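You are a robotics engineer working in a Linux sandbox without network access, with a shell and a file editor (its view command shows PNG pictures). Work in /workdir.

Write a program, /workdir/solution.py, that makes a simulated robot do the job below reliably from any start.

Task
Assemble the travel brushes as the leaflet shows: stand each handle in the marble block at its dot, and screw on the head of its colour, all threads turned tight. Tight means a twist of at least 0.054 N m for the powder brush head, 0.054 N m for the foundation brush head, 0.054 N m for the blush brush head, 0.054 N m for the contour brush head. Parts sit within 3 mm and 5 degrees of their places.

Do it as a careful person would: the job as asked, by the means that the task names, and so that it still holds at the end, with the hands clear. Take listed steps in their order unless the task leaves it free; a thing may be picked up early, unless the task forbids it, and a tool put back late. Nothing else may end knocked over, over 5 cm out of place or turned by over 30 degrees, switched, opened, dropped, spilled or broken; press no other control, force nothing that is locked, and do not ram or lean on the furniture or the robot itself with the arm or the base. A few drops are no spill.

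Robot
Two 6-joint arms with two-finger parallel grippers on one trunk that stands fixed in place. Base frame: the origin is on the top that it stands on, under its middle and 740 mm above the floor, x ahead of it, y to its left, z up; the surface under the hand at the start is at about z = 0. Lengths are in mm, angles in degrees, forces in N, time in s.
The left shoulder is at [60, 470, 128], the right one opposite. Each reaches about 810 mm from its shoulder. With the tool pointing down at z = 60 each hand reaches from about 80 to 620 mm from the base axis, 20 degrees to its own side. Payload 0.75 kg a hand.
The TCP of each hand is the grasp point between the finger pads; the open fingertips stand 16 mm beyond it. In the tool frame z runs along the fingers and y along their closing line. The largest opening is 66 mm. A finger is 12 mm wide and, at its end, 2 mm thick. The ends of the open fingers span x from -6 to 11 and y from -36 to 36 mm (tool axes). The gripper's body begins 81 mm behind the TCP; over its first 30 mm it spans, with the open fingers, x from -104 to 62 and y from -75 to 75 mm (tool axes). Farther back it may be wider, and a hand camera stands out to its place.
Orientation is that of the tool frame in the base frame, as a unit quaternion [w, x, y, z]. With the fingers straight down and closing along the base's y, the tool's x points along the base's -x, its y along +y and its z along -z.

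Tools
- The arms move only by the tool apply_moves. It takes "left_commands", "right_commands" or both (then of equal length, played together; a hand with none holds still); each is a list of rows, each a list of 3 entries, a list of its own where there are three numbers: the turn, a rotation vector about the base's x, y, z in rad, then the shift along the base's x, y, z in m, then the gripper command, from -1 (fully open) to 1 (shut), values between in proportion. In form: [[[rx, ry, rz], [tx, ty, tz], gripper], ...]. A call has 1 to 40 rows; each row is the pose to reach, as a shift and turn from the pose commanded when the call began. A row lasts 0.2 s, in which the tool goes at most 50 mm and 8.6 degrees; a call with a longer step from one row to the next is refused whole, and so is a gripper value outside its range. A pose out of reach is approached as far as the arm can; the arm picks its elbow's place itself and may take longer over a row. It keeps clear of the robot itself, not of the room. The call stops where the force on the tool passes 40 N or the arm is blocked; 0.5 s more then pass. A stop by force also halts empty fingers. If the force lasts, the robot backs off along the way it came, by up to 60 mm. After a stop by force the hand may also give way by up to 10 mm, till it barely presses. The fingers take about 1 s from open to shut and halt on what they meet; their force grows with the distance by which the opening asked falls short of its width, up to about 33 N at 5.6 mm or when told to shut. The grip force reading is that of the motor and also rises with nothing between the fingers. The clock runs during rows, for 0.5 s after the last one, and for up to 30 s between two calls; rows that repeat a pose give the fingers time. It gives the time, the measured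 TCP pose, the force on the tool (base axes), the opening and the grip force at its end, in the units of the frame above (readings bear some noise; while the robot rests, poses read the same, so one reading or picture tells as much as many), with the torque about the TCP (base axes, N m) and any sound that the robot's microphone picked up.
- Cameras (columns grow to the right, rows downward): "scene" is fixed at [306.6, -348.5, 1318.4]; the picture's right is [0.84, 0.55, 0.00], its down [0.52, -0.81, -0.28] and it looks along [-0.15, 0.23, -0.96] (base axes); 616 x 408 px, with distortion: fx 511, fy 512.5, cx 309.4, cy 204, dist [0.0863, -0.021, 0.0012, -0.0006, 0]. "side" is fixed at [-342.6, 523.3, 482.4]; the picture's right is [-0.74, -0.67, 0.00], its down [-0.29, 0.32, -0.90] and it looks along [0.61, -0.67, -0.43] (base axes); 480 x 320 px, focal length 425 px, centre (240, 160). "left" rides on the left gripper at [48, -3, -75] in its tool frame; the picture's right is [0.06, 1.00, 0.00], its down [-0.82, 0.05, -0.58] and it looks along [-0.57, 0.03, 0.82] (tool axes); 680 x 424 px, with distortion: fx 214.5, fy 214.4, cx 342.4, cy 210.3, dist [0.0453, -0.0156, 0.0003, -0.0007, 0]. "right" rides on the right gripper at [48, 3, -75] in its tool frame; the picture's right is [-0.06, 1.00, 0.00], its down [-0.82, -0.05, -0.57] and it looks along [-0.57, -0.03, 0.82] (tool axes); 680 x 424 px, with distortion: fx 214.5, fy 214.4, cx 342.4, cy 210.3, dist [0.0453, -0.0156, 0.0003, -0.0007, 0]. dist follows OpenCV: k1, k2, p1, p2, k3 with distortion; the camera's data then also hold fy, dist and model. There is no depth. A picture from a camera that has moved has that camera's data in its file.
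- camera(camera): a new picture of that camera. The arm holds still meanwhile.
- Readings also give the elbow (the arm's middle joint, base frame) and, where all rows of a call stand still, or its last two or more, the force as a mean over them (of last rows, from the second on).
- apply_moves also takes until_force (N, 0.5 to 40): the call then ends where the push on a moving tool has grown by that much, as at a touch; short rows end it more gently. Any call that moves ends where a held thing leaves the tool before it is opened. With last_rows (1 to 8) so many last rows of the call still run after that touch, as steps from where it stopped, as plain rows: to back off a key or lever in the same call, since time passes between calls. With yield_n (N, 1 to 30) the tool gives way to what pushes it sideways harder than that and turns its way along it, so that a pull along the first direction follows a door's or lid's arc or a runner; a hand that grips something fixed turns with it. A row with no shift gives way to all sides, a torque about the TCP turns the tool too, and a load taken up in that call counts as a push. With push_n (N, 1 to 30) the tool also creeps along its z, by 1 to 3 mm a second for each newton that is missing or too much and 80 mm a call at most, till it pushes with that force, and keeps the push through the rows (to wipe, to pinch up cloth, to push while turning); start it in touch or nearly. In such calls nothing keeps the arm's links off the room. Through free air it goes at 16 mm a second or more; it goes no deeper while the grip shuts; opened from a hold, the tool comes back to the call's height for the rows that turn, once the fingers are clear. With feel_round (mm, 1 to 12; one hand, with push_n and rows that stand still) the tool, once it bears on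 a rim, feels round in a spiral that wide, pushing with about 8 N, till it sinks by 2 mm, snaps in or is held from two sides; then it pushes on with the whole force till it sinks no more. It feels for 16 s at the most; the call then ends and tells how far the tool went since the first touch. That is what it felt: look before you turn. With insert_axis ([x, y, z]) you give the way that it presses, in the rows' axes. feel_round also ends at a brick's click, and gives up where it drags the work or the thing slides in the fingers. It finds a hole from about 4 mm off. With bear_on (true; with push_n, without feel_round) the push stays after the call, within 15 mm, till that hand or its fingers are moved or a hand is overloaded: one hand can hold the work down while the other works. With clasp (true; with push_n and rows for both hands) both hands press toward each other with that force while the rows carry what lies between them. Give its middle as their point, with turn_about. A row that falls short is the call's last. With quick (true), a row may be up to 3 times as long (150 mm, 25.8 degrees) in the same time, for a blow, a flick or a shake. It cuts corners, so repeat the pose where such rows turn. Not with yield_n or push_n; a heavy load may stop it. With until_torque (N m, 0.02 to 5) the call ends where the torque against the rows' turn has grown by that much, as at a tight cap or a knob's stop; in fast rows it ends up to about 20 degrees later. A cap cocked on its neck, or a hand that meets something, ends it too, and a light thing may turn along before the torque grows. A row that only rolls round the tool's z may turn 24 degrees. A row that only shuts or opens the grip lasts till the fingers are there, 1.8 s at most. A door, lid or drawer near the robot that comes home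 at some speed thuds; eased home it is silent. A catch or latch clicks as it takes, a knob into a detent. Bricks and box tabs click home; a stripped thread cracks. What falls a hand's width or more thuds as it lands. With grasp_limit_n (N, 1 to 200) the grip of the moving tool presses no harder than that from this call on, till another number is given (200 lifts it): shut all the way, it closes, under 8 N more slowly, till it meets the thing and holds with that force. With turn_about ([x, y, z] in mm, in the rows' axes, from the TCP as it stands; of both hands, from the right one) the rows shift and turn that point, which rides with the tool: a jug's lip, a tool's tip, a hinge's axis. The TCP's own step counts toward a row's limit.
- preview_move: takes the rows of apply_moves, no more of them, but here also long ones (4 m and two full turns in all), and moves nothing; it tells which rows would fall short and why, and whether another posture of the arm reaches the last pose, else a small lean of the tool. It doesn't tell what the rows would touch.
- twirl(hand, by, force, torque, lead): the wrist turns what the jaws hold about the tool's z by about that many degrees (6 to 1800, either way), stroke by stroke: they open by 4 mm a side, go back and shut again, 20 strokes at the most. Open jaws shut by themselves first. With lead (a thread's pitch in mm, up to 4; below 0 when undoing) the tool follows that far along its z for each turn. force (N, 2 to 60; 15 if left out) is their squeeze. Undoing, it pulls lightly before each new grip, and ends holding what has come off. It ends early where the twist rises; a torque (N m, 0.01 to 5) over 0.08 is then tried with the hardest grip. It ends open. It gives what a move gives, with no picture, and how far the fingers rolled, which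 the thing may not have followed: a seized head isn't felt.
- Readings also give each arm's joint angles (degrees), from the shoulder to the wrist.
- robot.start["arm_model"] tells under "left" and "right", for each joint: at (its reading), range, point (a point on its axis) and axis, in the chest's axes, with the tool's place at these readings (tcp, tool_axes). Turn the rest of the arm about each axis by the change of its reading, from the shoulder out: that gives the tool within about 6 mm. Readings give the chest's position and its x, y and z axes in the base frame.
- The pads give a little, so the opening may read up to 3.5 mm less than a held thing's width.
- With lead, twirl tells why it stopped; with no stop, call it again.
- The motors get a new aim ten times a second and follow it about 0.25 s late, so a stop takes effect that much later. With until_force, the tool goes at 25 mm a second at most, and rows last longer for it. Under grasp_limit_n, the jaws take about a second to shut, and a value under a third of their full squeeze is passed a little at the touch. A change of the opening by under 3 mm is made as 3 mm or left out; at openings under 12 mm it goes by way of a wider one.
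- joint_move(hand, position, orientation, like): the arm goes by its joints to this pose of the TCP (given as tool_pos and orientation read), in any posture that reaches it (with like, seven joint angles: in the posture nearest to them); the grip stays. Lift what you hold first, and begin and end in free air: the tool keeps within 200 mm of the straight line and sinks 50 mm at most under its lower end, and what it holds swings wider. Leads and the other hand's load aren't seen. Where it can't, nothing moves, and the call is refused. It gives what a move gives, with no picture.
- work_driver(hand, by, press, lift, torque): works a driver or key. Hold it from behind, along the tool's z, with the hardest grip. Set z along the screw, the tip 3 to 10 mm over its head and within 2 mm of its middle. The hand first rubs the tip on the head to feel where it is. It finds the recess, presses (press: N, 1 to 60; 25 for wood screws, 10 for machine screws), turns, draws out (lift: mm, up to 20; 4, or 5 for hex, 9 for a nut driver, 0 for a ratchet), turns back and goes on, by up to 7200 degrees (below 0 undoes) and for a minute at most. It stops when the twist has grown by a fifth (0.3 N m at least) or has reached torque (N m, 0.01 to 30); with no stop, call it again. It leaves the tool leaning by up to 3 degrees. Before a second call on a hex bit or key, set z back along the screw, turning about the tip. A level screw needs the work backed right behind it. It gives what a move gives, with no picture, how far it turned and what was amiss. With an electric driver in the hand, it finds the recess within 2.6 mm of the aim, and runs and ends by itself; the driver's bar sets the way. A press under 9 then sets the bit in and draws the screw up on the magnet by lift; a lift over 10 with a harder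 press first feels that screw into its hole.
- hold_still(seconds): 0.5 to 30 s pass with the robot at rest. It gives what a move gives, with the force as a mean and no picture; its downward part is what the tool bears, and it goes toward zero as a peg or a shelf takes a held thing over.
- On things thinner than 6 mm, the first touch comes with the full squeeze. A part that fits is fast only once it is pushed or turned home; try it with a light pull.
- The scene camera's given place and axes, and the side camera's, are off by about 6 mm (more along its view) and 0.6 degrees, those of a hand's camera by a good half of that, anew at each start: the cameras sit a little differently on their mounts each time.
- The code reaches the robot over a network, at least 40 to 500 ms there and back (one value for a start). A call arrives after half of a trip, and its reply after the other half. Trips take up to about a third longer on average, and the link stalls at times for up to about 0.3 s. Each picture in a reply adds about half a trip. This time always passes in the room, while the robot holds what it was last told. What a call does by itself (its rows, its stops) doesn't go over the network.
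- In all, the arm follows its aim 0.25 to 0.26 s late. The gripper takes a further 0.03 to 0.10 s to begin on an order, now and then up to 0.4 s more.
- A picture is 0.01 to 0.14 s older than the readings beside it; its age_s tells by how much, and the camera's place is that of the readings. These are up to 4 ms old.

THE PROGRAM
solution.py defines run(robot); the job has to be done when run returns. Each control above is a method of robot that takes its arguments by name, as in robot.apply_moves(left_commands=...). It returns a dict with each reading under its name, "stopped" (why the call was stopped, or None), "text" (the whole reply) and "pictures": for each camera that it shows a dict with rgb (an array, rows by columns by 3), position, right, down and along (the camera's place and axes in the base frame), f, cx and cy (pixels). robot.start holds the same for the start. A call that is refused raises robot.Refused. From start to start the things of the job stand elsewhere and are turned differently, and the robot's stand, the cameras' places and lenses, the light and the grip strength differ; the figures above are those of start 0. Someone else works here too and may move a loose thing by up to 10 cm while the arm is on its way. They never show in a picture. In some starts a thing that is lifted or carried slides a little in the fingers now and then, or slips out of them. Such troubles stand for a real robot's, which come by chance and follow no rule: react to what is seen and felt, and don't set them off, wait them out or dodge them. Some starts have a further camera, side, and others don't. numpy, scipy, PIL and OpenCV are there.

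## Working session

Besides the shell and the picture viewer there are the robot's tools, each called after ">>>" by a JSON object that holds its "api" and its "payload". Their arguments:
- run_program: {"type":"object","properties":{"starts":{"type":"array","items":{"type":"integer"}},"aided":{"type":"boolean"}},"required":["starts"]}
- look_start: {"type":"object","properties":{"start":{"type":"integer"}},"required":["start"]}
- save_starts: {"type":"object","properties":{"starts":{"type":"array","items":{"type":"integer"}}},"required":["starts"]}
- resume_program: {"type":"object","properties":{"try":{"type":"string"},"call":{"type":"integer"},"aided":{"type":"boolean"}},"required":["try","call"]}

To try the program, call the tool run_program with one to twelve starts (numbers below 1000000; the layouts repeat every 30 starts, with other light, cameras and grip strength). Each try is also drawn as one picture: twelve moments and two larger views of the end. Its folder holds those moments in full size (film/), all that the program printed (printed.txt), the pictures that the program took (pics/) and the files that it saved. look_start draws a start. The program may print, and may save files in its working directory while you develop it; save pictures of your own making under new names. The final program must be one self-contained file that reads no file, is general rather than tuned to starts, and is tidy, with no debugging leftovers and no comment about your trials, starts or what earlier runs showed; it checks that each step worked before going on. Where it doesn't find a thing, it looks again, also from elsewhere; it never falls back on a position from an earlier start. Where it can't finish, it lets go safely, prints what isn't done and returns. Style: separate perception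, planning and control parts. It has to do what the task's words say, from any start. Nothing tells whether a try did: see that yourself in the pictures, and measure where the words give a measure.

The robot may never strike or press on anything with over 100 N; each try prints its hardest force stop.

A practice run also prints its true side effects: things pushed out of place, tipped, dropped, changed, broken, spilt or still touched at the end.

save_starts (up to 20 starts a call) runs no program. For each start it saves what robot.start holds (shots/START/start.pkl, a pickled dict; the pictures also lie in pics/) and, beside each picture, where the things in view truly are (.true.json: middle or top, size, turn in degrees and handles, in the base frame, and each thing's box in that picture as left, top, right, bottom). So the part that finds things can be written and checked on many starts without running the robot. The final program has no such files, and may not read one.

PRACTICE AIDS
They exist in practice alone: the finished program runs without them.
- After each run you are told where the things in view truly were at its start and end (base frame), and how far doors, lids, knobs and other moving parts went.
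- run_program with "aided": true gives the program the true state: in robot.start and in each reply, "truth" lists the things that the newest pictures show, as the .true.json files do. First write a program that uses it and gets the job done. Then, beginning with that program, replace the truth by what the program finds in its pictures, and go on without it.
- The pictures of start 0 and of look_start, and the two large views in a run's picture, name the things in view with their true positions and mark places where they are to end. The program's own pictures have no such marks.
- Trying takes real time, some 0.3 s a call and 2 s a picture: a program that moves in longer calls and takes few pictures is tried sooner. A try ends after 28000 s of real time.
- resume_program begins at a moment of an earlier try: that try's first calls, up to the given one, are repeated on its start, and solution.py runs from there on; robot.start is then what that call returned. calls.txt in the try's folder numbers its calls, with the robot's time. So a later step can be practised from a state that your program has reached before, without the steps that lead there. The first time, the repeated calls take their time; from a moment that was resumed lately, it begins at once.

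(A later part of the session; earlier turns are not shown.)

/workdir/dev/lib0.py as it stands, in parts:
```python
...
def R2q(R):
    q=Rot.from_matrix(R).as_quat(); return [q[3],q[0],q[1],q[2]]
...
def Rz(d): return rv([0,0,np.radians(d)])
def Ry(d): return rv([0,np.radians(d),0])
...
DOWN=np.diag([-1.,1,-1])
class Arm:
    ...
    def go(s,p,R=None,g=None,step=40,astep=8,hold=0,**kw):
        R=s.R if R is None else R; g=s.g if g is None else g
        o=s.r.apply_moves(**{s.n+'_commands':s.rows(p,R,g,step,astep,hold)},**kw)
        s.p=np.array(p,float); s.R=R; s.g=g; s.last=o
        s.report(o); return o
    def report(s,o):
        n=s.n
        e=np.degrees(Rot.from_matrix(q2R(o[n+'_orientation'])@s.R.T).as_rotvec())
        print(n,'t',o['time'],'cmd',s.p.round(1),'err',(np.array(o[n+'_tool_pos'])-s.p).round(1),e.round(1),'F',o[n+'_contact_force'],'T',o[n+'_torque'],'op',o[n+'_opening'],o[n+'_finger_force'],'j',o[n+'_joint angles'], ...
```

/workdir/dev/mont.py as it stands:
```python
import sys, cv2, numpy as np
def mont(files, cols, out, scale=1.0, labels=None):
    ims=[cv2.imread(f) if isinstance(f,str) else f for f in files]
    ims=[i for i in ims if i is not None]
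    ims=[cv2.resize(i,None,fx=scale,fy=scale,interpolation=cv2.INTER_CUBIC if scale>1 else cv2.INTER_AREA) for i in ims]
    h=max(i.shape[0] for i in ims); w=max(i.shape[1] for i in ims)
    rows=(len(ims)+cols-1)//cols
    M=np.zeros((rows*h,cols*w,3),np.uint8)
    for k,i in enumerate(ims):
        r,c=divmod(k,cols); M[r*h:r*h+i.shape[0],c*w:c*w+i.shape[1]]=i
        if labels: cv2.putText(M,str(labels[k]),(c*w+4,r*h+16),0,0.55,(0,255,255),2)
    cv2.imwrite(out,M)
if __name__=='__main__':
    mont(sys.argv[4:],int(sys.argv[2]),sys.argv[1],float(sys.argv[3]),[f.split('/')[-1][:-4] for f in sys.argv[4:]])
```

View /workdir/view/a.png

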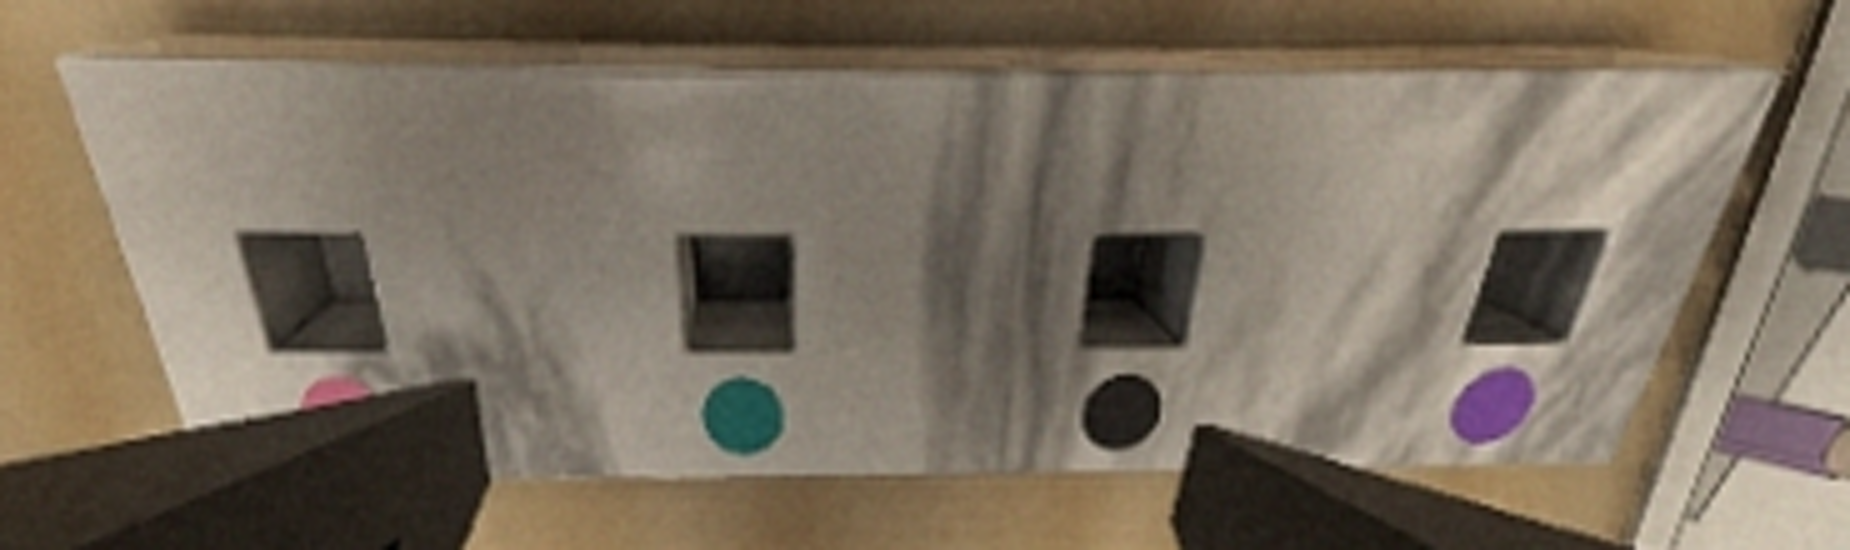

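View /workdir/view/b.png

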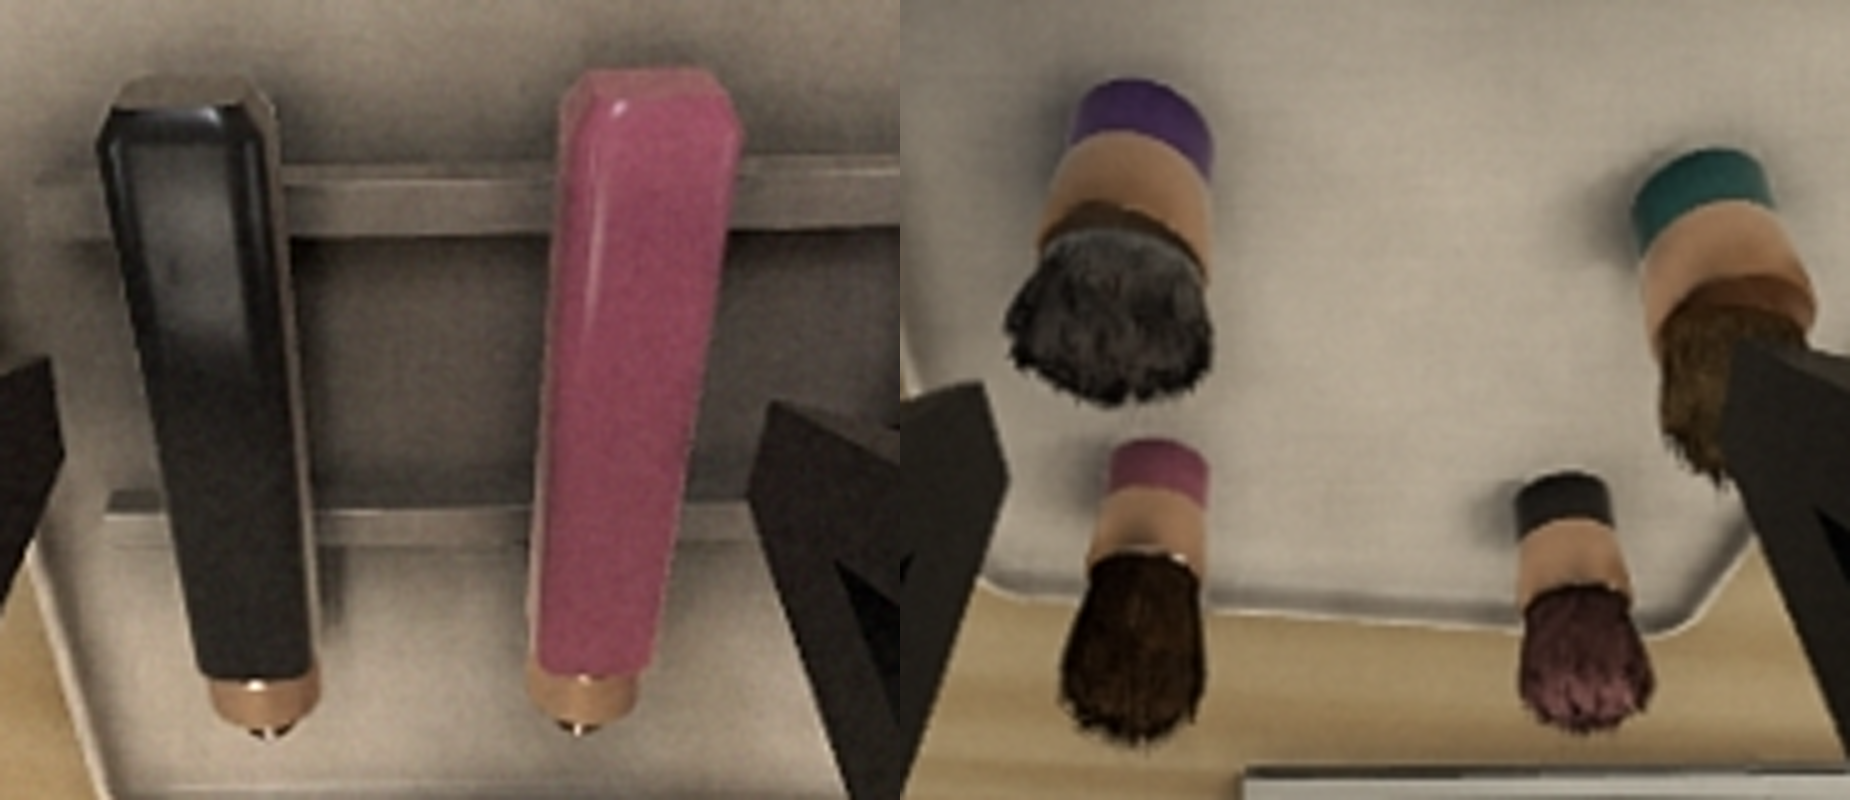

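```bash
cd /workdir; cat > dev/geo.py <<'E'
import numpy as np, cv2, json
from scipy.spatial.transform import Rotation as Rot
from scipy.optimize import least_squares
def K(c): return np.array([[c['f'],0,c['cx']],[0,c.get('fy',c['f']),c['cy']],[0,0,1]])
def Rc(c): 
    M=np.array([c['right'],c['down'],c['along']]).T; u,s,v=np.linalg.svd(M); return u@v
def proj(c,P,R=None,p=None):
    R=Rc(c) if R is None else R; p=np.array(c['position']) if p is None else p
    X=(np.asarray(P,float)-p)@R
    return cv2.projectPoints(X.reshape(-1,3),np.zeros(3),np.zeros(3),K(c),np.array(c.get('dist',[0]*5),float))[0].reshape(-1,2)
E
python3 - <<'E'
import sys; sys.path.insert(0,'dev')
from geo import *
c=json.load(open('runs/003_start0/pics/023_left.json'))
z=np.array([(58,58),(1775,70),(1608,458),(238,233),(362,232),(386,350),(270,350),(678,234),(793,235),(793,351),(685,351),(1095,234),(1203,233),(1184,346),(1081,347),(1499,231),(1607,229),(1569,341),(1464,343),(743,415),(1122,411),(1492,404)],float)
px=np.array([175,80])+(z+.5)/5-.5
def model(q):
    pitch,s,oy,dy,w=q
    P=[(-118,w),(118,w),(118,-w)]
    for k in range(4):
        x=(k-1.5)*pitch; P+=[(x-s,oy+s),(x+s,oy+s),(x+s,oy-s),(x-s,oy-s)]
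    P+=[((k-1.5)*pitch,dy) for k in (1,2,3)]
    P=np.c_[np.array(P),np.full(len(P),36.)]
    return P@Rot.from_euler('z',1,degrees=True).as_matrix().T+[242,30,0]
def f(x): return (proj(c,model(x[6:]),Rot.from_rotvec(x[:3]).as_matrix()@Rc(c),np.array(c['position'])+x[3:6])-px).ravel()
r=least_squares(f,[0]*6+[60,8.5,0,-20,30]); print(np.degrees(r.x[:3]),r.x[3:],np.abs(r.fun).mean())
E
cat dev/lib0.py > solution.py; cat >> solution.py <<'E'
def run(robot):
    L=Arm(robot,'left'); R=Arm(robot,'right')
    log=[]
    def rec(tag,o,A):
        log.append((tag,A.p.copy(),A.R.copy(),{k:v for k,v in o.items() if k not in('pictures','truth','text')}))
    R.go([250,-300,250],DOWN)
    P=np.array([240,60,110.]); R0=Rz(-90)@DOWN
    L.go([260,100,200],R0)
    rec('arrive',L.go(P,R0),L)
    for t in (1,2,4,8,15):
        o=robot.hold_still(seconds=t); L.report(o); rec('hold',o,L)
    for ax in range(3):
        for s in [2,4,6,8,10,13,16,13,10,7,4,0,-4,-8,-12,-16,-8,0]:
            d=np.zeros(3); d[ax]=s
            rec('step%d'%ax,L.go(P+d,R0),L)
    # decaying dither
    for amp,n in ((14,38),(14,20),(10,38)):
        L.go(P+[30,30,30],R0); rec('pre',L.go(P,R0),L)
        rows=[]
        for k in range(n):
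            a=amp*(1-k/n)*(1 if (k//2)%2 else -1)
            rows.append([[0,0,0],[0.0,a/1000*0.7,a/1000*0.7],-1])
        rows.append([[0,0,0],[0,0,0],-1])
        o=robot.apply_moves(left_commands=rows); L.report(o); rec('dither',o,L)
    pickle.dump((robot.start['arm_model'],log),open('log.pkl','wb'))
E
```

```text
[ 2.96986958 -4.67003146 -1.96176992] [ -2.86635223 -10.8692393    5.8605681   62.45164482   8.45852575
  -0.25663534 -19.21949237  29.36184858] 0.170901844470401
```

>>> {"api": "run_program", "payload": {"starts": [0]}}

```text
start 0: the program ran to its end; ended at 128 s after 71 calls; force stops 0; side effects: none; picture: runs/004_start0/film.png
truly, at the start (base frame, mm): marble block middle [242.0, 30.0, 18.0], turned 1.0 degrees; pink brush handle middle [210.0, 181.0, 19.0], turned -75.0 degrees; teal brush handle middle [186.0, 268.0, 19.0], turned -75.0 degrees; black brush handle middle [221.0, 137.0, 19.0], turned -75.0 degrees; purple brush handle middle [198.0, 224.0, 19.0], turned -75.0 degrees; powder brush head middle [289.0, -361.0, 33.0], turned -91.0 degrees; foundation brush head middle [222.0, -279.0, 30.0], turned -91.0 degrees; blush brush head middle [292.0, -281.0, 29.0], turned -91.0 degrees; contour brush head middle [219.0, -359.0, 26.0], turned -91.0 degrees; leaflet middle [506.0, -124.0, 133.0], turned -84.0 degrees; handle tray middle [205.0, 203.0, 6.0], turned -75.0 degrees; brush head tray middle [255.0, -320.0, 6.0], turned -91.0 degrees; lilac pyjama shorts middle [289.0, 474.0, 34.0], its own corners (two of the hem, then the upper outer ends) [[279.0, 428.0, 1.0], [408.0, 437.0, 1.0], [408.0, 541.0, 5.0], [259.0, 567.0, 2.0]], the middle of its top edge [365.0, 494.0, 1.0], 18% lying open
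truly, at the end (base frame, mm): marble block middle [242.0, 30.0, 18.0], turned 1.0 degrees; pink brush handle middle [210.0, 181.0, 19.0], turned -75.0 degrees; teal brush handle middle [186.0, 268.0, 19.0], turned -75.0 degrees; black brush handle middle [221.0, 137.0, 19.0], turned -75.0 degrees; purple brush handle middle [198.0, 224.0, 19.0], turned -75.0 degrees; powder brush head middle [289.0, -361.0, 33.0], turned -91.0 degrees; foundation brush head middle [222.0, -279.0, 30.0], turned -91.0 degrees; blush brush head middle [292.0, -281.0, 29.0], turned -91.0 degrees; contour brush head middle [219.0, -359.0, 26.0], turned -91.0 degrees; handle tray middle [205.0, 203.0, 6.0], turned -75.0 degrees; brush head tray middle [255.0, -320.0, 6.0], turned -91.0 degrees; leaflet middle [506.0, -124.0, 133.0], turned -84.0 degrees; lilac pyjama shorts middle [289.0, 474.0, 34.0], its own corners (two of the hem, then the upper outer ends) [[279.0, 428.0, 1.0], [408.0, 437.0, 1.0], [408.0, 541.0, 5.0], [259.0, 567.0, 2.0]], the middle of its top edge [365.0, 494.0, 1.0], 18% lying open
, 85.6, 1.3, 75.1, -24.4] None []
left t 93.6 cmd [240.  60. 102.] err [-1.5  2.6  0. ] [0.4 1.5 0.2] F [3.4, -9.2, 2.2] T [0.3, 0.11, -0.01] op 66.0 0.0 j [65.8, 20.5, 0.0, 86.2, 1.3, 74.4, -24.4] None []
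left t 94.7 cmd [240.  60.  98.] err [-1.2  1.9  2.5] [0.1 1.5 0.3] F [2.9, -7.1, 4.6] T [0.33, 0.08, 0.0] op 66.0 0.0 j [65.8, 20.5, 0.0, 86.5, 1.3, 73.7, -24.4] None []
left t 95.7 cmd [240.  60.  94.] err [-1.5  2.5  4.1] [-0.   1.5  0.3] F [2.7, -5.5, 3.7] T [0.28, 0.13, 0.01] op 66.0 0.0 j [65.7, 20.5, 0.0, 87.0, 1.3, 73.1, -24.4] None []
left t 96.7 cmd [240.  60. 102.] err [-2.3  4.9 -3.5] [0.7 1.7 0.3] F [-2.6, 7.2, -4.7] T [-0.27, -0.11, -0.01] op 66.0 0.1 j [65.8, 20.5, 0.0, 86.9, 1.3, 74.0, -24.4] None []
left t 97.8 cmd [240.  60. 110.] err [-2.3  4.6 -6.8] [1.  1.9 0.2] F [-2.4, 4.2, -5.9] T [-0.27, -0.14, 0.01] op 66.0 0.1 j [65.8, 20.5, 0.0, 86.0, 1.3, 75.2, -24.4] None []
left t 99.1 cmd [270.  90. 140.] err [-3.2  3.  -9.2] [1.2 2.2 0.2] F [3.6, -6.5, -4.7] T [-0.26, -0.1, 0.06] op 66.0 0.2 j [60.6, 17.1, 0.0, 85.8, 1.4, 79.2, -29.5] None []
left t 100.4 cmd [240.  60. 110.] err [-1.6  7.1  4.7] [ 0.4  1.5 -0. ] F [-5.2, 14.1, -1.8] T [0.25, 0.17, -0.04] op 66.0 0.0 j [65.5, 19.1, 0.0, 85.9, 1.3, 76.1, -24.9] None []
left t 109.0 cmd [240.  60. 110.] err [-1.9  2.8 -1.3] [ 0.7  1.7 -0. ] F [-1.5, 2.4, -2.6] T [-0.15, 0.02, 0.05] op 66.0 0.0 j [65.8, 20.3, 0.0, 85.2, 1.3, 75.8, -24.6] None []
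left t 110.4 cmd [270.  90. 140.] err [ -1.8   1.1 -10.5] [ 1.5  2.3 -0. ] F [2.3, -5.7, -4.5] T [-0.28, -0.03, 0.06] op 66.0 0.1 j [60.6, 17.8, 0.0, 85.1, 1.3, 79.6, -29.7] None []
left t 111.6 cmd [240.  60. 110.] err [0.  4.4 6. ] [ 0.1  1.4 -0. ] F [-2.8, 6.3, 1.0] T [0.24, 0.11, 0.0] op 66.0 0.0 j [65.5, 19.4, 0.0, 85.2, 1.3, 76.1, -24.9] None []
left t 116.7 cmd [240.  60. 110.] err [-1.6  3.3  0. ] [ 0.6  1.5 -0. ] F [1.3, -3.0, 0.9] T [0.11, 0.06, 0.01] op 66.0 0.2 j [65.8, 20.2, 0.0, 85.2, 1.3, 75.9, -24.6] None []
left t 117.9 cmd [270.  90. 140.] err [ -3.1   0.3 -11.2] [ 1.5  2.3 -0. ] F [2.5, -4.9, -4.6] T [-0.27, -0.08, 0.05] op 66.0 0.2 j [60.8, 17.8, 0.0, 85.1, 1.3, 79.5, -29.5] None []
left t 119.1 cmd [240.  60. 110.] err [-1.4  3.3  5.9] [-0.2  1.3 -0.2] F [-1.5, 3.3, 3.9] T [0.29, 0.11, -0.02] op 66.0 0.0 j [65.7, 19.4, 0.0, 85.2, 1.3, 75.9, -24.7] None []
left t 127.8 cmd [240.  60. 110.] err [-1.9  3.2 -1.7] [ 0.7  1.7 -0. ] F [-1.3, 2.1, -1.8] T [0.04, 0.05, 0.01] op 66.0 0.0 j [65.8, 20.3, 0.0, 85.2, 1.2, 75.9, -24.6] None []
```

```bash
cd /workdir; cat > dev/kin.py <<'E'
import numpy as np
from scipy.spatial.transform import Rotation as Rot
def q2R(q): return Rot.from_quat([q[1],q[2],q[3],q[0]]).as_matrix()
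IDX=[0,1,3,4,5,6]
class Kin:
    def __init__(s,m,chest=(0,0,128)):
        s.at=np.radians(np.array(m['at'])[IDX]); s.pt=np.array(m['point'])[IDX]+chest
        a=np.array(m['axis'])[IDX]; s.ax=a/np.linalg.norm(a,axis=1)[:,None]
        s.tcp=np.array(m['tcp'])+chest; u,_,v=np.linalg.svd(np.array(m['tool_axes']).T); s.R=u@v
        s.rng=np.radians(np.array(m['range'])[IDX])
    def fk(s,q,jac=False):
        R=np.eye(3); t=np.zeros(3); A=[];P=[]
        for i in range(6):
            A.append(R@s.ax[i]); P.append(R@s.pt[i]+t)
            Ri=Rot.from_rotvec(s.ax[i]*(q[i]-s.at[i])).as_matrix()
            t=t+R@(s.pt[i]-Ri@s.pt[i]); R=R@Ri
        p=R@s.tcp+t; R=R@s.R
        if jac:
            A=np.array(A);P=np.array(P)
            return p,R,np.vstack([np.cross(A,p-P).T,A.T]),P
        return p,R
    def ik(s,p,R,q):
        q=q.copy()
        for _ in range(50):
            p0,R0,J,_=s.fk(q,True)
            e=np.r_[p-p0,200*Rot.from_matrix(R@R0.T).as_rotvec()]; J=J*np.array([1,1,1,200,200,200])[:,None]
            if np.abs(e).max()<1e-4: break
            d=np.linalg.solve(J.T@J+1*np.eye(6),J.T@e); q+=d*min(1,.4/np.abs(d).max())
        return q
E
ls runs/004_start0; python3 - <<'E'
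import sys,pickle; sys.path.insert(0,'dev')
from kin import *
np.set_printoptions(precision=2,suppress=True,linewidth=200)
m,log=pickle.load(open('runs/004_start0/log.pkl','rb'))
k=Kin(m['left'])
for tag,p,R,o in log:
    qr=np.radians(np.array(o['left_joint angles'])[IDX])
    pm=np.array(o['left_tool_pos']);Rm=q2R(o['left_orientation'])
    qm=k.ik(pm,Rm,qr); qc=k.ik(p,R,qr)
    J=k.fk(qm,True)[2]; J[:3]/=1000
    tau=J.T@np.r_[o['left_contact_force'],o['left_torque']]
    if tag in('arrive','hold','step1','step2','dither'): print(tag,p,'qm',np.degrees(qm),'c-m',np.degrees(qc-qm),'tau',tau)
print(np.degrees(qm-qr))
E
```

```text
calls.txt
film
film.png
log.pkl
pics
printed.txt
solution.py
arrive [240.  60. 110.] qm [ 65.52  19.19  85.19   1.14  75.74 -24.65] c-m [ 0.78  0.82  0.23 -1.16 -1.12  0.9 ] tau [-0.68 -2.29 -1.94 -0.4  -0.17 -0.06]
hold [240.  60. 110.] qm [ 65.59  19.27  85.32   1.14  75.52 -24.59] c-m [ 0.71  0.74  0.1  -1.16 -0.91  0.84] tau [-0.64 -2.02 -1.56 -0.34  0.01 -0.03]
hold [240.  60. 110.] qm [ 65.58  19.37  85.33   1.22  75.63 -24.61] c-m [ 0.72  0.64  0.09 -1.25 -1.01  0.87] tau [ 0.26 -1.65 -0.8   0.    0.36 -0.07]
hold [240.  60. 110.] qm [ 65.65  19.41  85.46   1.11  75.5  -24.52] c-m [ 0.65  0.6  -0.04 -1.14 -0.88  0.78] tau [ 0.08 -1.08  0.07 -0.08  0.7  -0.06]
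hold [240.  60. 110.] qm [ 65.65  19.51  85.53   1.27  75.4  -24.56] c-m [ 0.65  0.5  -0.11 -1.29 -0.78  0.82] tau [-0.16 -0.58  0.36 -0.12  0.58 -0.02]
hold [240.  60. 110.] qm [ 65.63  19.67  85.55   1.35  75.44 -24.61] c-m [ 0.67  0.34 -0.13 -1.37 -0.82  0.87] tau [-0.32 -0.18  0.54 -0.17  0.53 -0.01]
step1 [240.  62. 110.] qm [ 65.84  20.05  85.71   1.3   75.39 -24.39] c-m [ 0.35 -0.38  0.24 -1.32 -0.96  0.54] tau [ 0.26  0.62 -0.64  0.11 -0.86  0.03]
step1 [240.  64. 110.] qm [ 65.71  20.04  85.95   1.27  75.42 -24.51] c-m [ 0.38 -0.72  0.53 -1.29 -1.18  0.56] tau [ 0.32 -0.77 -4.02  0.18 -2.45  0.03]
step1 [240.  66. 110.] qm [ 65.55  19.99  86.39   1.39  75.36 -24.71] c-m [ 0.44 -1.01  0.61 -1.42 -1.3   0.66] tau [-0.02 -0.34 -4.17  0.02 -2.7   0.03]
step1 [240.  68. 110.] qm [ 65.55  19.84  87.16   1.26  75.04 -24.61] c-m [ 0.33 -1.19  0.36 -1.28 -1.16  0.44] tau [ 0.04 -0.06 -4.6   0.06 -3.15  0.01]
step1 [240.  70. 110.] qm [ 65.42  19.46  87.62   1.25  74.96 -24.73] c-m [ 0.35 -1.15  0.41 -1.28 -1.25  0.46] tau [ 0.15 -0.28 -4.78  0.05 -3.17 -0.03]
step1 [240.  73. 110.] qm [ 65.33  18.93  88.5    1.25  74.62 -24.83] c-m [ 0.28 -1.12  0.3  -1.28 -1.17  0.4 ] tau [ 0.45 -0.22 -4.85  0.24 -3.21 -0.01]
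step1 [240.  76. 110.] qm [ 65.09  18.51  89.16   1.25  74.38 -25.07] c-m [ 0.36 -1.2   0.39 -1.27 -1.19  0.48] tau [ 0.04 -0.12 -4.68  0.07 -3.12  0.05]
step1 [240.  73. 110.] qm [ 65.04  18.5   89.1    1.35  74.41 -25.23] c-m [ 0.57 -0.69 -0.3  -1.38 -0.97  0.8 ] tau [0.11 2.21 2.18 0.02 0.37 0.02]
step1 [240.  70. 110.] qm [ 65.06  18.46  88.64   1.3   74.43 -25.2 ] c-m [ 0.72 -0.15 -0.61 -1.32 -0.73  0.93] tau [ 0.15  2.39  3.14 -0.    0.9  -0.04]
step1 [240.  67. 110.] qm [ 65.28  18.48  87.89   1.36  74.65 -24.98] c-m [ 0.65  0.34 -0.63 -1.39 -0.68  0.87] tau [ 0.02  1.91  4.15 -0.06  1.89 -0.04]
step1 [240.  64. 110.] qm [ 65.4   18.51  86.95   1.31  75.09 -24.83] c-m [ 0.69  0.82 -0.47 -1.33 -0.85  0.88] tau [-0.51  1.04  4.59 -0.28  2.68  0.  ]
step1 [240.  60. 110.] qm [ 65.64  19.15  86.04   1.27  75.25 -24.57] c-m [ 0.66  0.86 -0.62 -1.29 -0.63  0.83] tau [-0.07  1.49  5.19 -0.09  2.91 -0.03]
step1 [240.  56. 110.] qm [ 65.8   19.76  85.04   1.38  75.59 -24.44] c-m [ 0.71  0.94 -0.69 -1.4  -0.59  0.9 ] tau [-0.27  1.18  4.75 -0.23  2.77 -0.05]
step1 [240.  52. 110.] qm [ 65.89  20.44  84.14   1.38  75.82 -24.34] c-m [ 0.81  0.96 -0.88 -1.4  -0.43  1.  ] tau [ 0.16  1.32  4.78 -0.04  2.73 -0.05]
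step1 [240.  48. 110.] qm [ 66.24  21.24  82.87   1.31  76.42 -23.96] c-m [ 0.67  0.86 -0.72 -1.33 -0.63  0.82] tau [-0.4   1.38  5.17 -0.23  3.01  0.  ]
step1 [240.  44. 110.] qm [ 66.37  21.86  81.85   1.37  76.67 -23.84] c-m [ 0.73  0.95 -0.82 -1.4  -0.46  0.9 ] tau [-0.36  1.43  4.73 -0.23  2.7  -0.05]
step1 [240.  52. 110.] qm [ 66.38  21.9   83.06   1.35  76.29 -23.85] c-m [ 0.33 -0.51  0.2  -1.37 -0.9   0.51] tau [ 0.3  -0.99 -3.71  0.13 -2.11 -0.02]
step1 [240.  60. 110.] qm [ 65.94  21.5   84.87   1.31  75.77 -24.29] c-m [ 0.36 -1.49  0.56 -1.33 -1.16  0.55] tau [ 0.24 -0.11 -4.78  0.19 -3.32  0.06]
step2 [240.  60. 112.] qm [ 65.85  21.29  85.13   1.35  75.82 -24.4 ] c-m [ 0.45 -1.39  0.06 -1.37 -0.87  0.65] tau [ 0.25  2.37  0.39  0.1  -1.11  0.01]
step2 [240.  60. 114.] qm [ 65.83  21.26  85.07   1.32  76.17 -24.32] c-m [ 0.47 -1.45 -0.12 -1.34 -0.87  0.58] tau [ 0.2   2.41  0.54  0.11 -1.    0.03]
step2 [240.  60. 116.] qm [ 65.87  21.23  84.84   1.25  76.58 -24.25] c-m [ 0.43 -1.52 -0.13 -1.28 -0.94  0.51] tau [ 0.23  2.95  1.27  0.07 -0.72  0.03]
step2 [240.  60. 118.] qm [ 65.84  20.93  84.84   1.32  76.72 -24.3 ] c-m [ 0.46 -1.32 -0.39 -1.34 -0.74  0.56] tau [ 0.36  3.56  2.16  0.13 -0.36  0.01]
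step2 [240.  60. 120.] qm [ 65.85  20.84  84.5    1.32  77.16 -24.28] c-m [ 0.45 -1.32 -0.29 -1.34 -0.84  0.54] tau [ 0.33  3.32  1.75  0.15 -0.55  0.04]
step2 [240.  60. 123.] qm [ 65.83  20.73  84.13   1.31  77.64 -24.29] c-m [ 0.47 -1.35 -0.3  -1.34 -0.8   0.54] tau [ 0.47  3.29  1.86  0.23 -0.46  0.05]
step2 [240.  60. 126.] qm [ 65.87  20.71  83.65   1.24  78.28 -24.21] c-m [ 0.43 -1.46 -0.21 -1.27 -0.93  0.47] tau [ 0.19  3.06  1.67  0.1  -0.53  0.01]
step2 [240.  60. 123.] qm [ 65.8   20.59  83.76   1.38  78.01 -24.32] c-m [ 0.5  -1.21  0.07 -1.4  -1.17  0.58] tau [ 0.16  1.39 -1.3   0.1  -1.44  0.03]
step2 [240.  60. 120.] qm [ 65.77  20.65  83.68   1.36  77.67 -24.43] c-m [ 0.53 -1.13  0.53 -1.38 -1.34  0.68] tau [ 0.02 -0.43 -4.54  0.06 -2.96  0.01]
step2 [240.  60. 117.] qm [ 65.78  20.57  84.13   1.39  77.04 -24.44] c-m [ 0.52 -0.91  0.45 -1.41 -1.23  0.7 ] tau [-0.18 -0.3  -3.65  0.   -2.37  0.04]
step2 [240.  60. 114.] qm [ 65.78  20.55  84.63   1.35  76.45 -24.45] c-m [ 0.52 -0.74  0.32 -1.37 -1.15  0.7 ] tau [ 0.01 -0.79 -4.4   0.09 -2.71  0.06]
step2 [240.  60. 110.] qm [ 65.81  20.6   84.95   1.27  75.87 -24.4 ] c-m [ 0.49 -0.59  0.47 -1.29 -1.25  0.66] tau [ 0.02 -0.95 -3.78  0.09 -2.13  0.01]
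step2 [240.  60. 106.] qm [ 65.76  20.58  85.53   1.34  75.16 -24.49] c-m [ 0.54 -0.36  0.36 -1.37 -1.22  0.74] tau [ 0.41 -0.98 -3.31  0.24 -1.79  0.02]
step2 [240.  60. 102.] qm [ 65.79  20.53  86.21   1.26  74.31 -24.46] c-m [ 0.51 -0.09  0.13 -1.29 -1.04  0.71] tau [ 0.27 -0.91 -3.1   0.13 -1.63 -0.  ]
step2 [240.  60.  98.] qm [ 65.73  20.57  86.46   1.41  73.73 -24.4 ] c-m [ 0.57  0.1   0.33 -1.43 -1.14  0.66] tau [ 0.09 -1.93 -3.18  0.02 -1.19  0.01]
step2 [240.  60.  94.] qm [ 65.75  20.51  87.02   1.37  73.11 -24.38] c-m [ 0.55  0.39  0.19 -1.39 -1.19  0.64] tau [-0.13 -1.52 -2.52 -0.01 -0.91  0.02]
step2 [240.  60. 102.] qm [ 65.75  20.52  86.94   1.28  73.95 -24.35] c-m [ 0.55 -0.08 -0.6  -1.31 -0.69  0.6 ] tau [-0.22  2.01  3.24 -0.14  1.21 -0.02]
step2 [240.  60. 110.] qm [ 65.71  20.51  86.02   1.4   75.21 -24.55] c-m [ 0.59 -0.5  -0.6  -1.42 -0.59  0.81] tau [0.22 2.43 2.73 0.04 0.62 0.  ]
dither [240.  60. 110.] qm [ 65.82  20.35  85.18   1.27  75.89 -24.56] c-m [ 0.48 -0.34  0.24 -1.29 -1.27  0.82] tau [0.13 1.08 1.4  0.15 0.42 0.05]
dither [240.  60. 110.] qm [ 65.79  20.07  85.34   1.19  75.79 -24.56] c-m [ 0.51 -0.06  0.08 -1.21 -1.17  0.82] tau [-0.   -0.33 -1.05  0.03 -0.52  0.01]
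dither [240.  60. 110.] qm [ 65.8   20.3   85.33   1.27  75.78 -24.58] c-m [ 0.5  -0.29  0.09 -1.29 -1.17  0.84] tau [0.14 0.9  1.26 0.08 0.54 0.01]
[-0.   -0.    0.13  0.07 -0.12  0.02]
```

```bash
cd /workdir
python3 - <<'E'
import sys,cv2; sys.path.insert(0,'dev')
from mont import mont
mont([cv2.imread(f'shots/{i}/pics/000_left.png')[:260,60:620] for i in range(30)],5,'view/a.png',0.68,list(range(30)))
E
```

```text
(no output)
```

View /workdir/view/a.png

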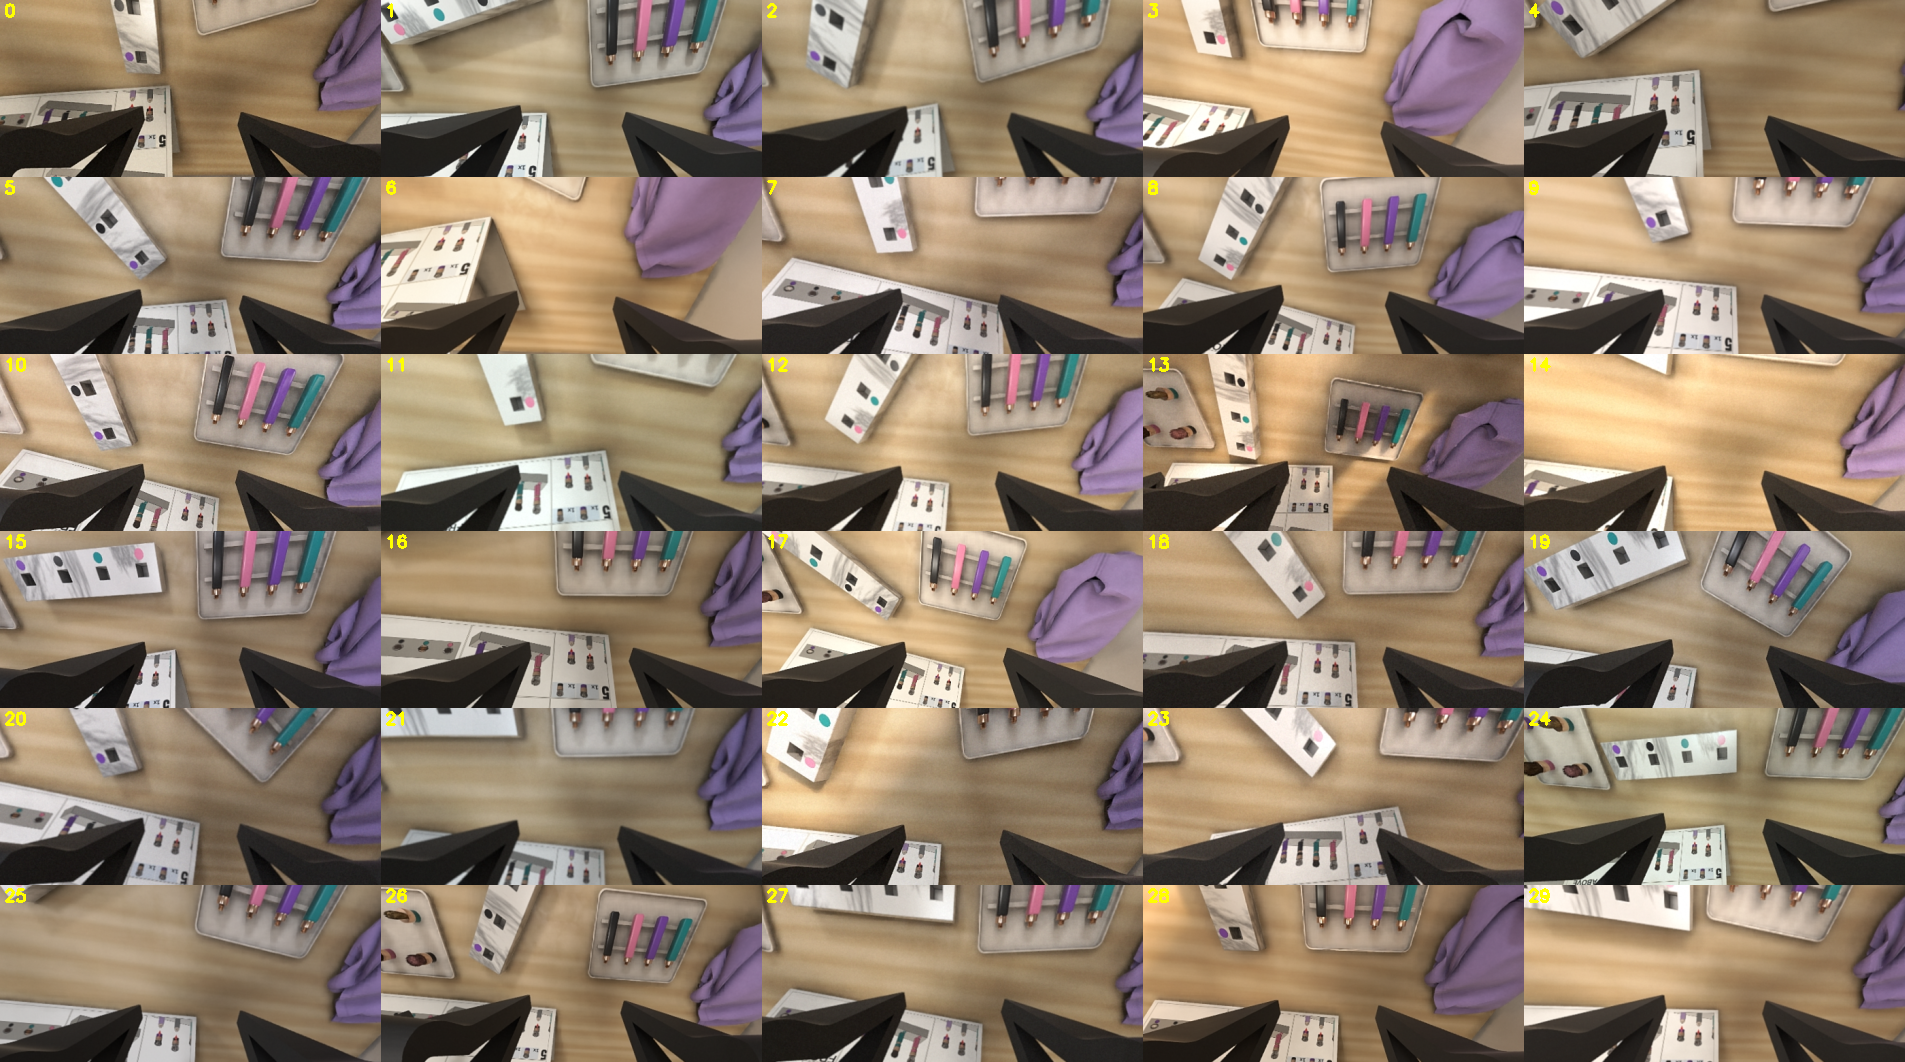

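```bash
cd /workdir; cat dev/lib0.py > solution.py; cat >> solution.py <<'E'
def run(robot):
    tr=robot.start['truth']; T={t['name']:t for t in (tr if isinstance(tr,list) else tr['things'])}
    A={'left':Arm(robot,'left'),'right':Arm(robot,'right')}
    log=[]
    def snap(tag,a,cam=None):
        o=a.last; p=robot.camera(camera=cam or a.n)['pictures'][cam or a.n]
        log.append(dict(tag=tag,hand=a.n,p=a.p.copy(),R=a.R.copy(),o={k:v for k,v in o.items() if k not in('pictures','truth','text')},pic=p))
    park={'left':[230,330,230],'right':[230,-330,230]}
    for n,a in A.items():
        a.go(park[n],DOWN)
        a.last=robot.joint_move(hand=n,position=park[n],orientation=R2q(DOWN)); print(a.last['text'] if n=='left' else ''); a.report(a.last)
    B=np.array(T['marble block']['centre']); B[2]=36
    rng=np.random.default_rng(1)
    for n,a in A.items():
        sg=1 if n=='left' else -1
        def view(tag,yaw,pitch,dist,off):
            R=Rz(yaw)@Ry(-pitch)@DOWN
            look=R@np.array([-0.3,0,0.95])
            cam=B+np.r_[off,0]-look*dist
            p=cam-R@np.array([48,0,-75]); p[2]=max(p[2],80)
            a.go(p,R,hold=2); snap(tag,a)
        for yaw in (-130,-90,-45,0,45): view('yaw',sg*yaw,0,190,[0,sg*30])
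        for yaw in (0,-45,-90): view('yaw',sg*yaw,0,150,[0,sg*30])
        for pitch in (15,30): view('pitch',-sg*60,pitch,200,[0,0])
        for off in ([0,120],[0,200],[-60,100],[50,100]): view('off',-sg*70,10,260,[off[0],sg*off[1]])
        view('base',-sg*60,0,160,[0,sg*30])
        P=a.p.copy()
        for d in ([4,0,0],[8,0,0],[12,0,0],[6,0,0],[0,0,0],[-6,0,0],[0,12,0],[0,-12,0],[0,0,15],[0,0,-10]):
            a.go(P+d,hold=2); snap('step',a)
        for g in (-.5,0,.5,1):
            a.go(a.p,g=g,hold=2); snap('grip',a)
        a.go(a.p+[0,0,80],g=-1); a.go(park[n],DOWN)
    pickle.dump((robot.start['arm_model'],T,log),open('log.pkl','wb'))
E
```

```text
(no output)
```

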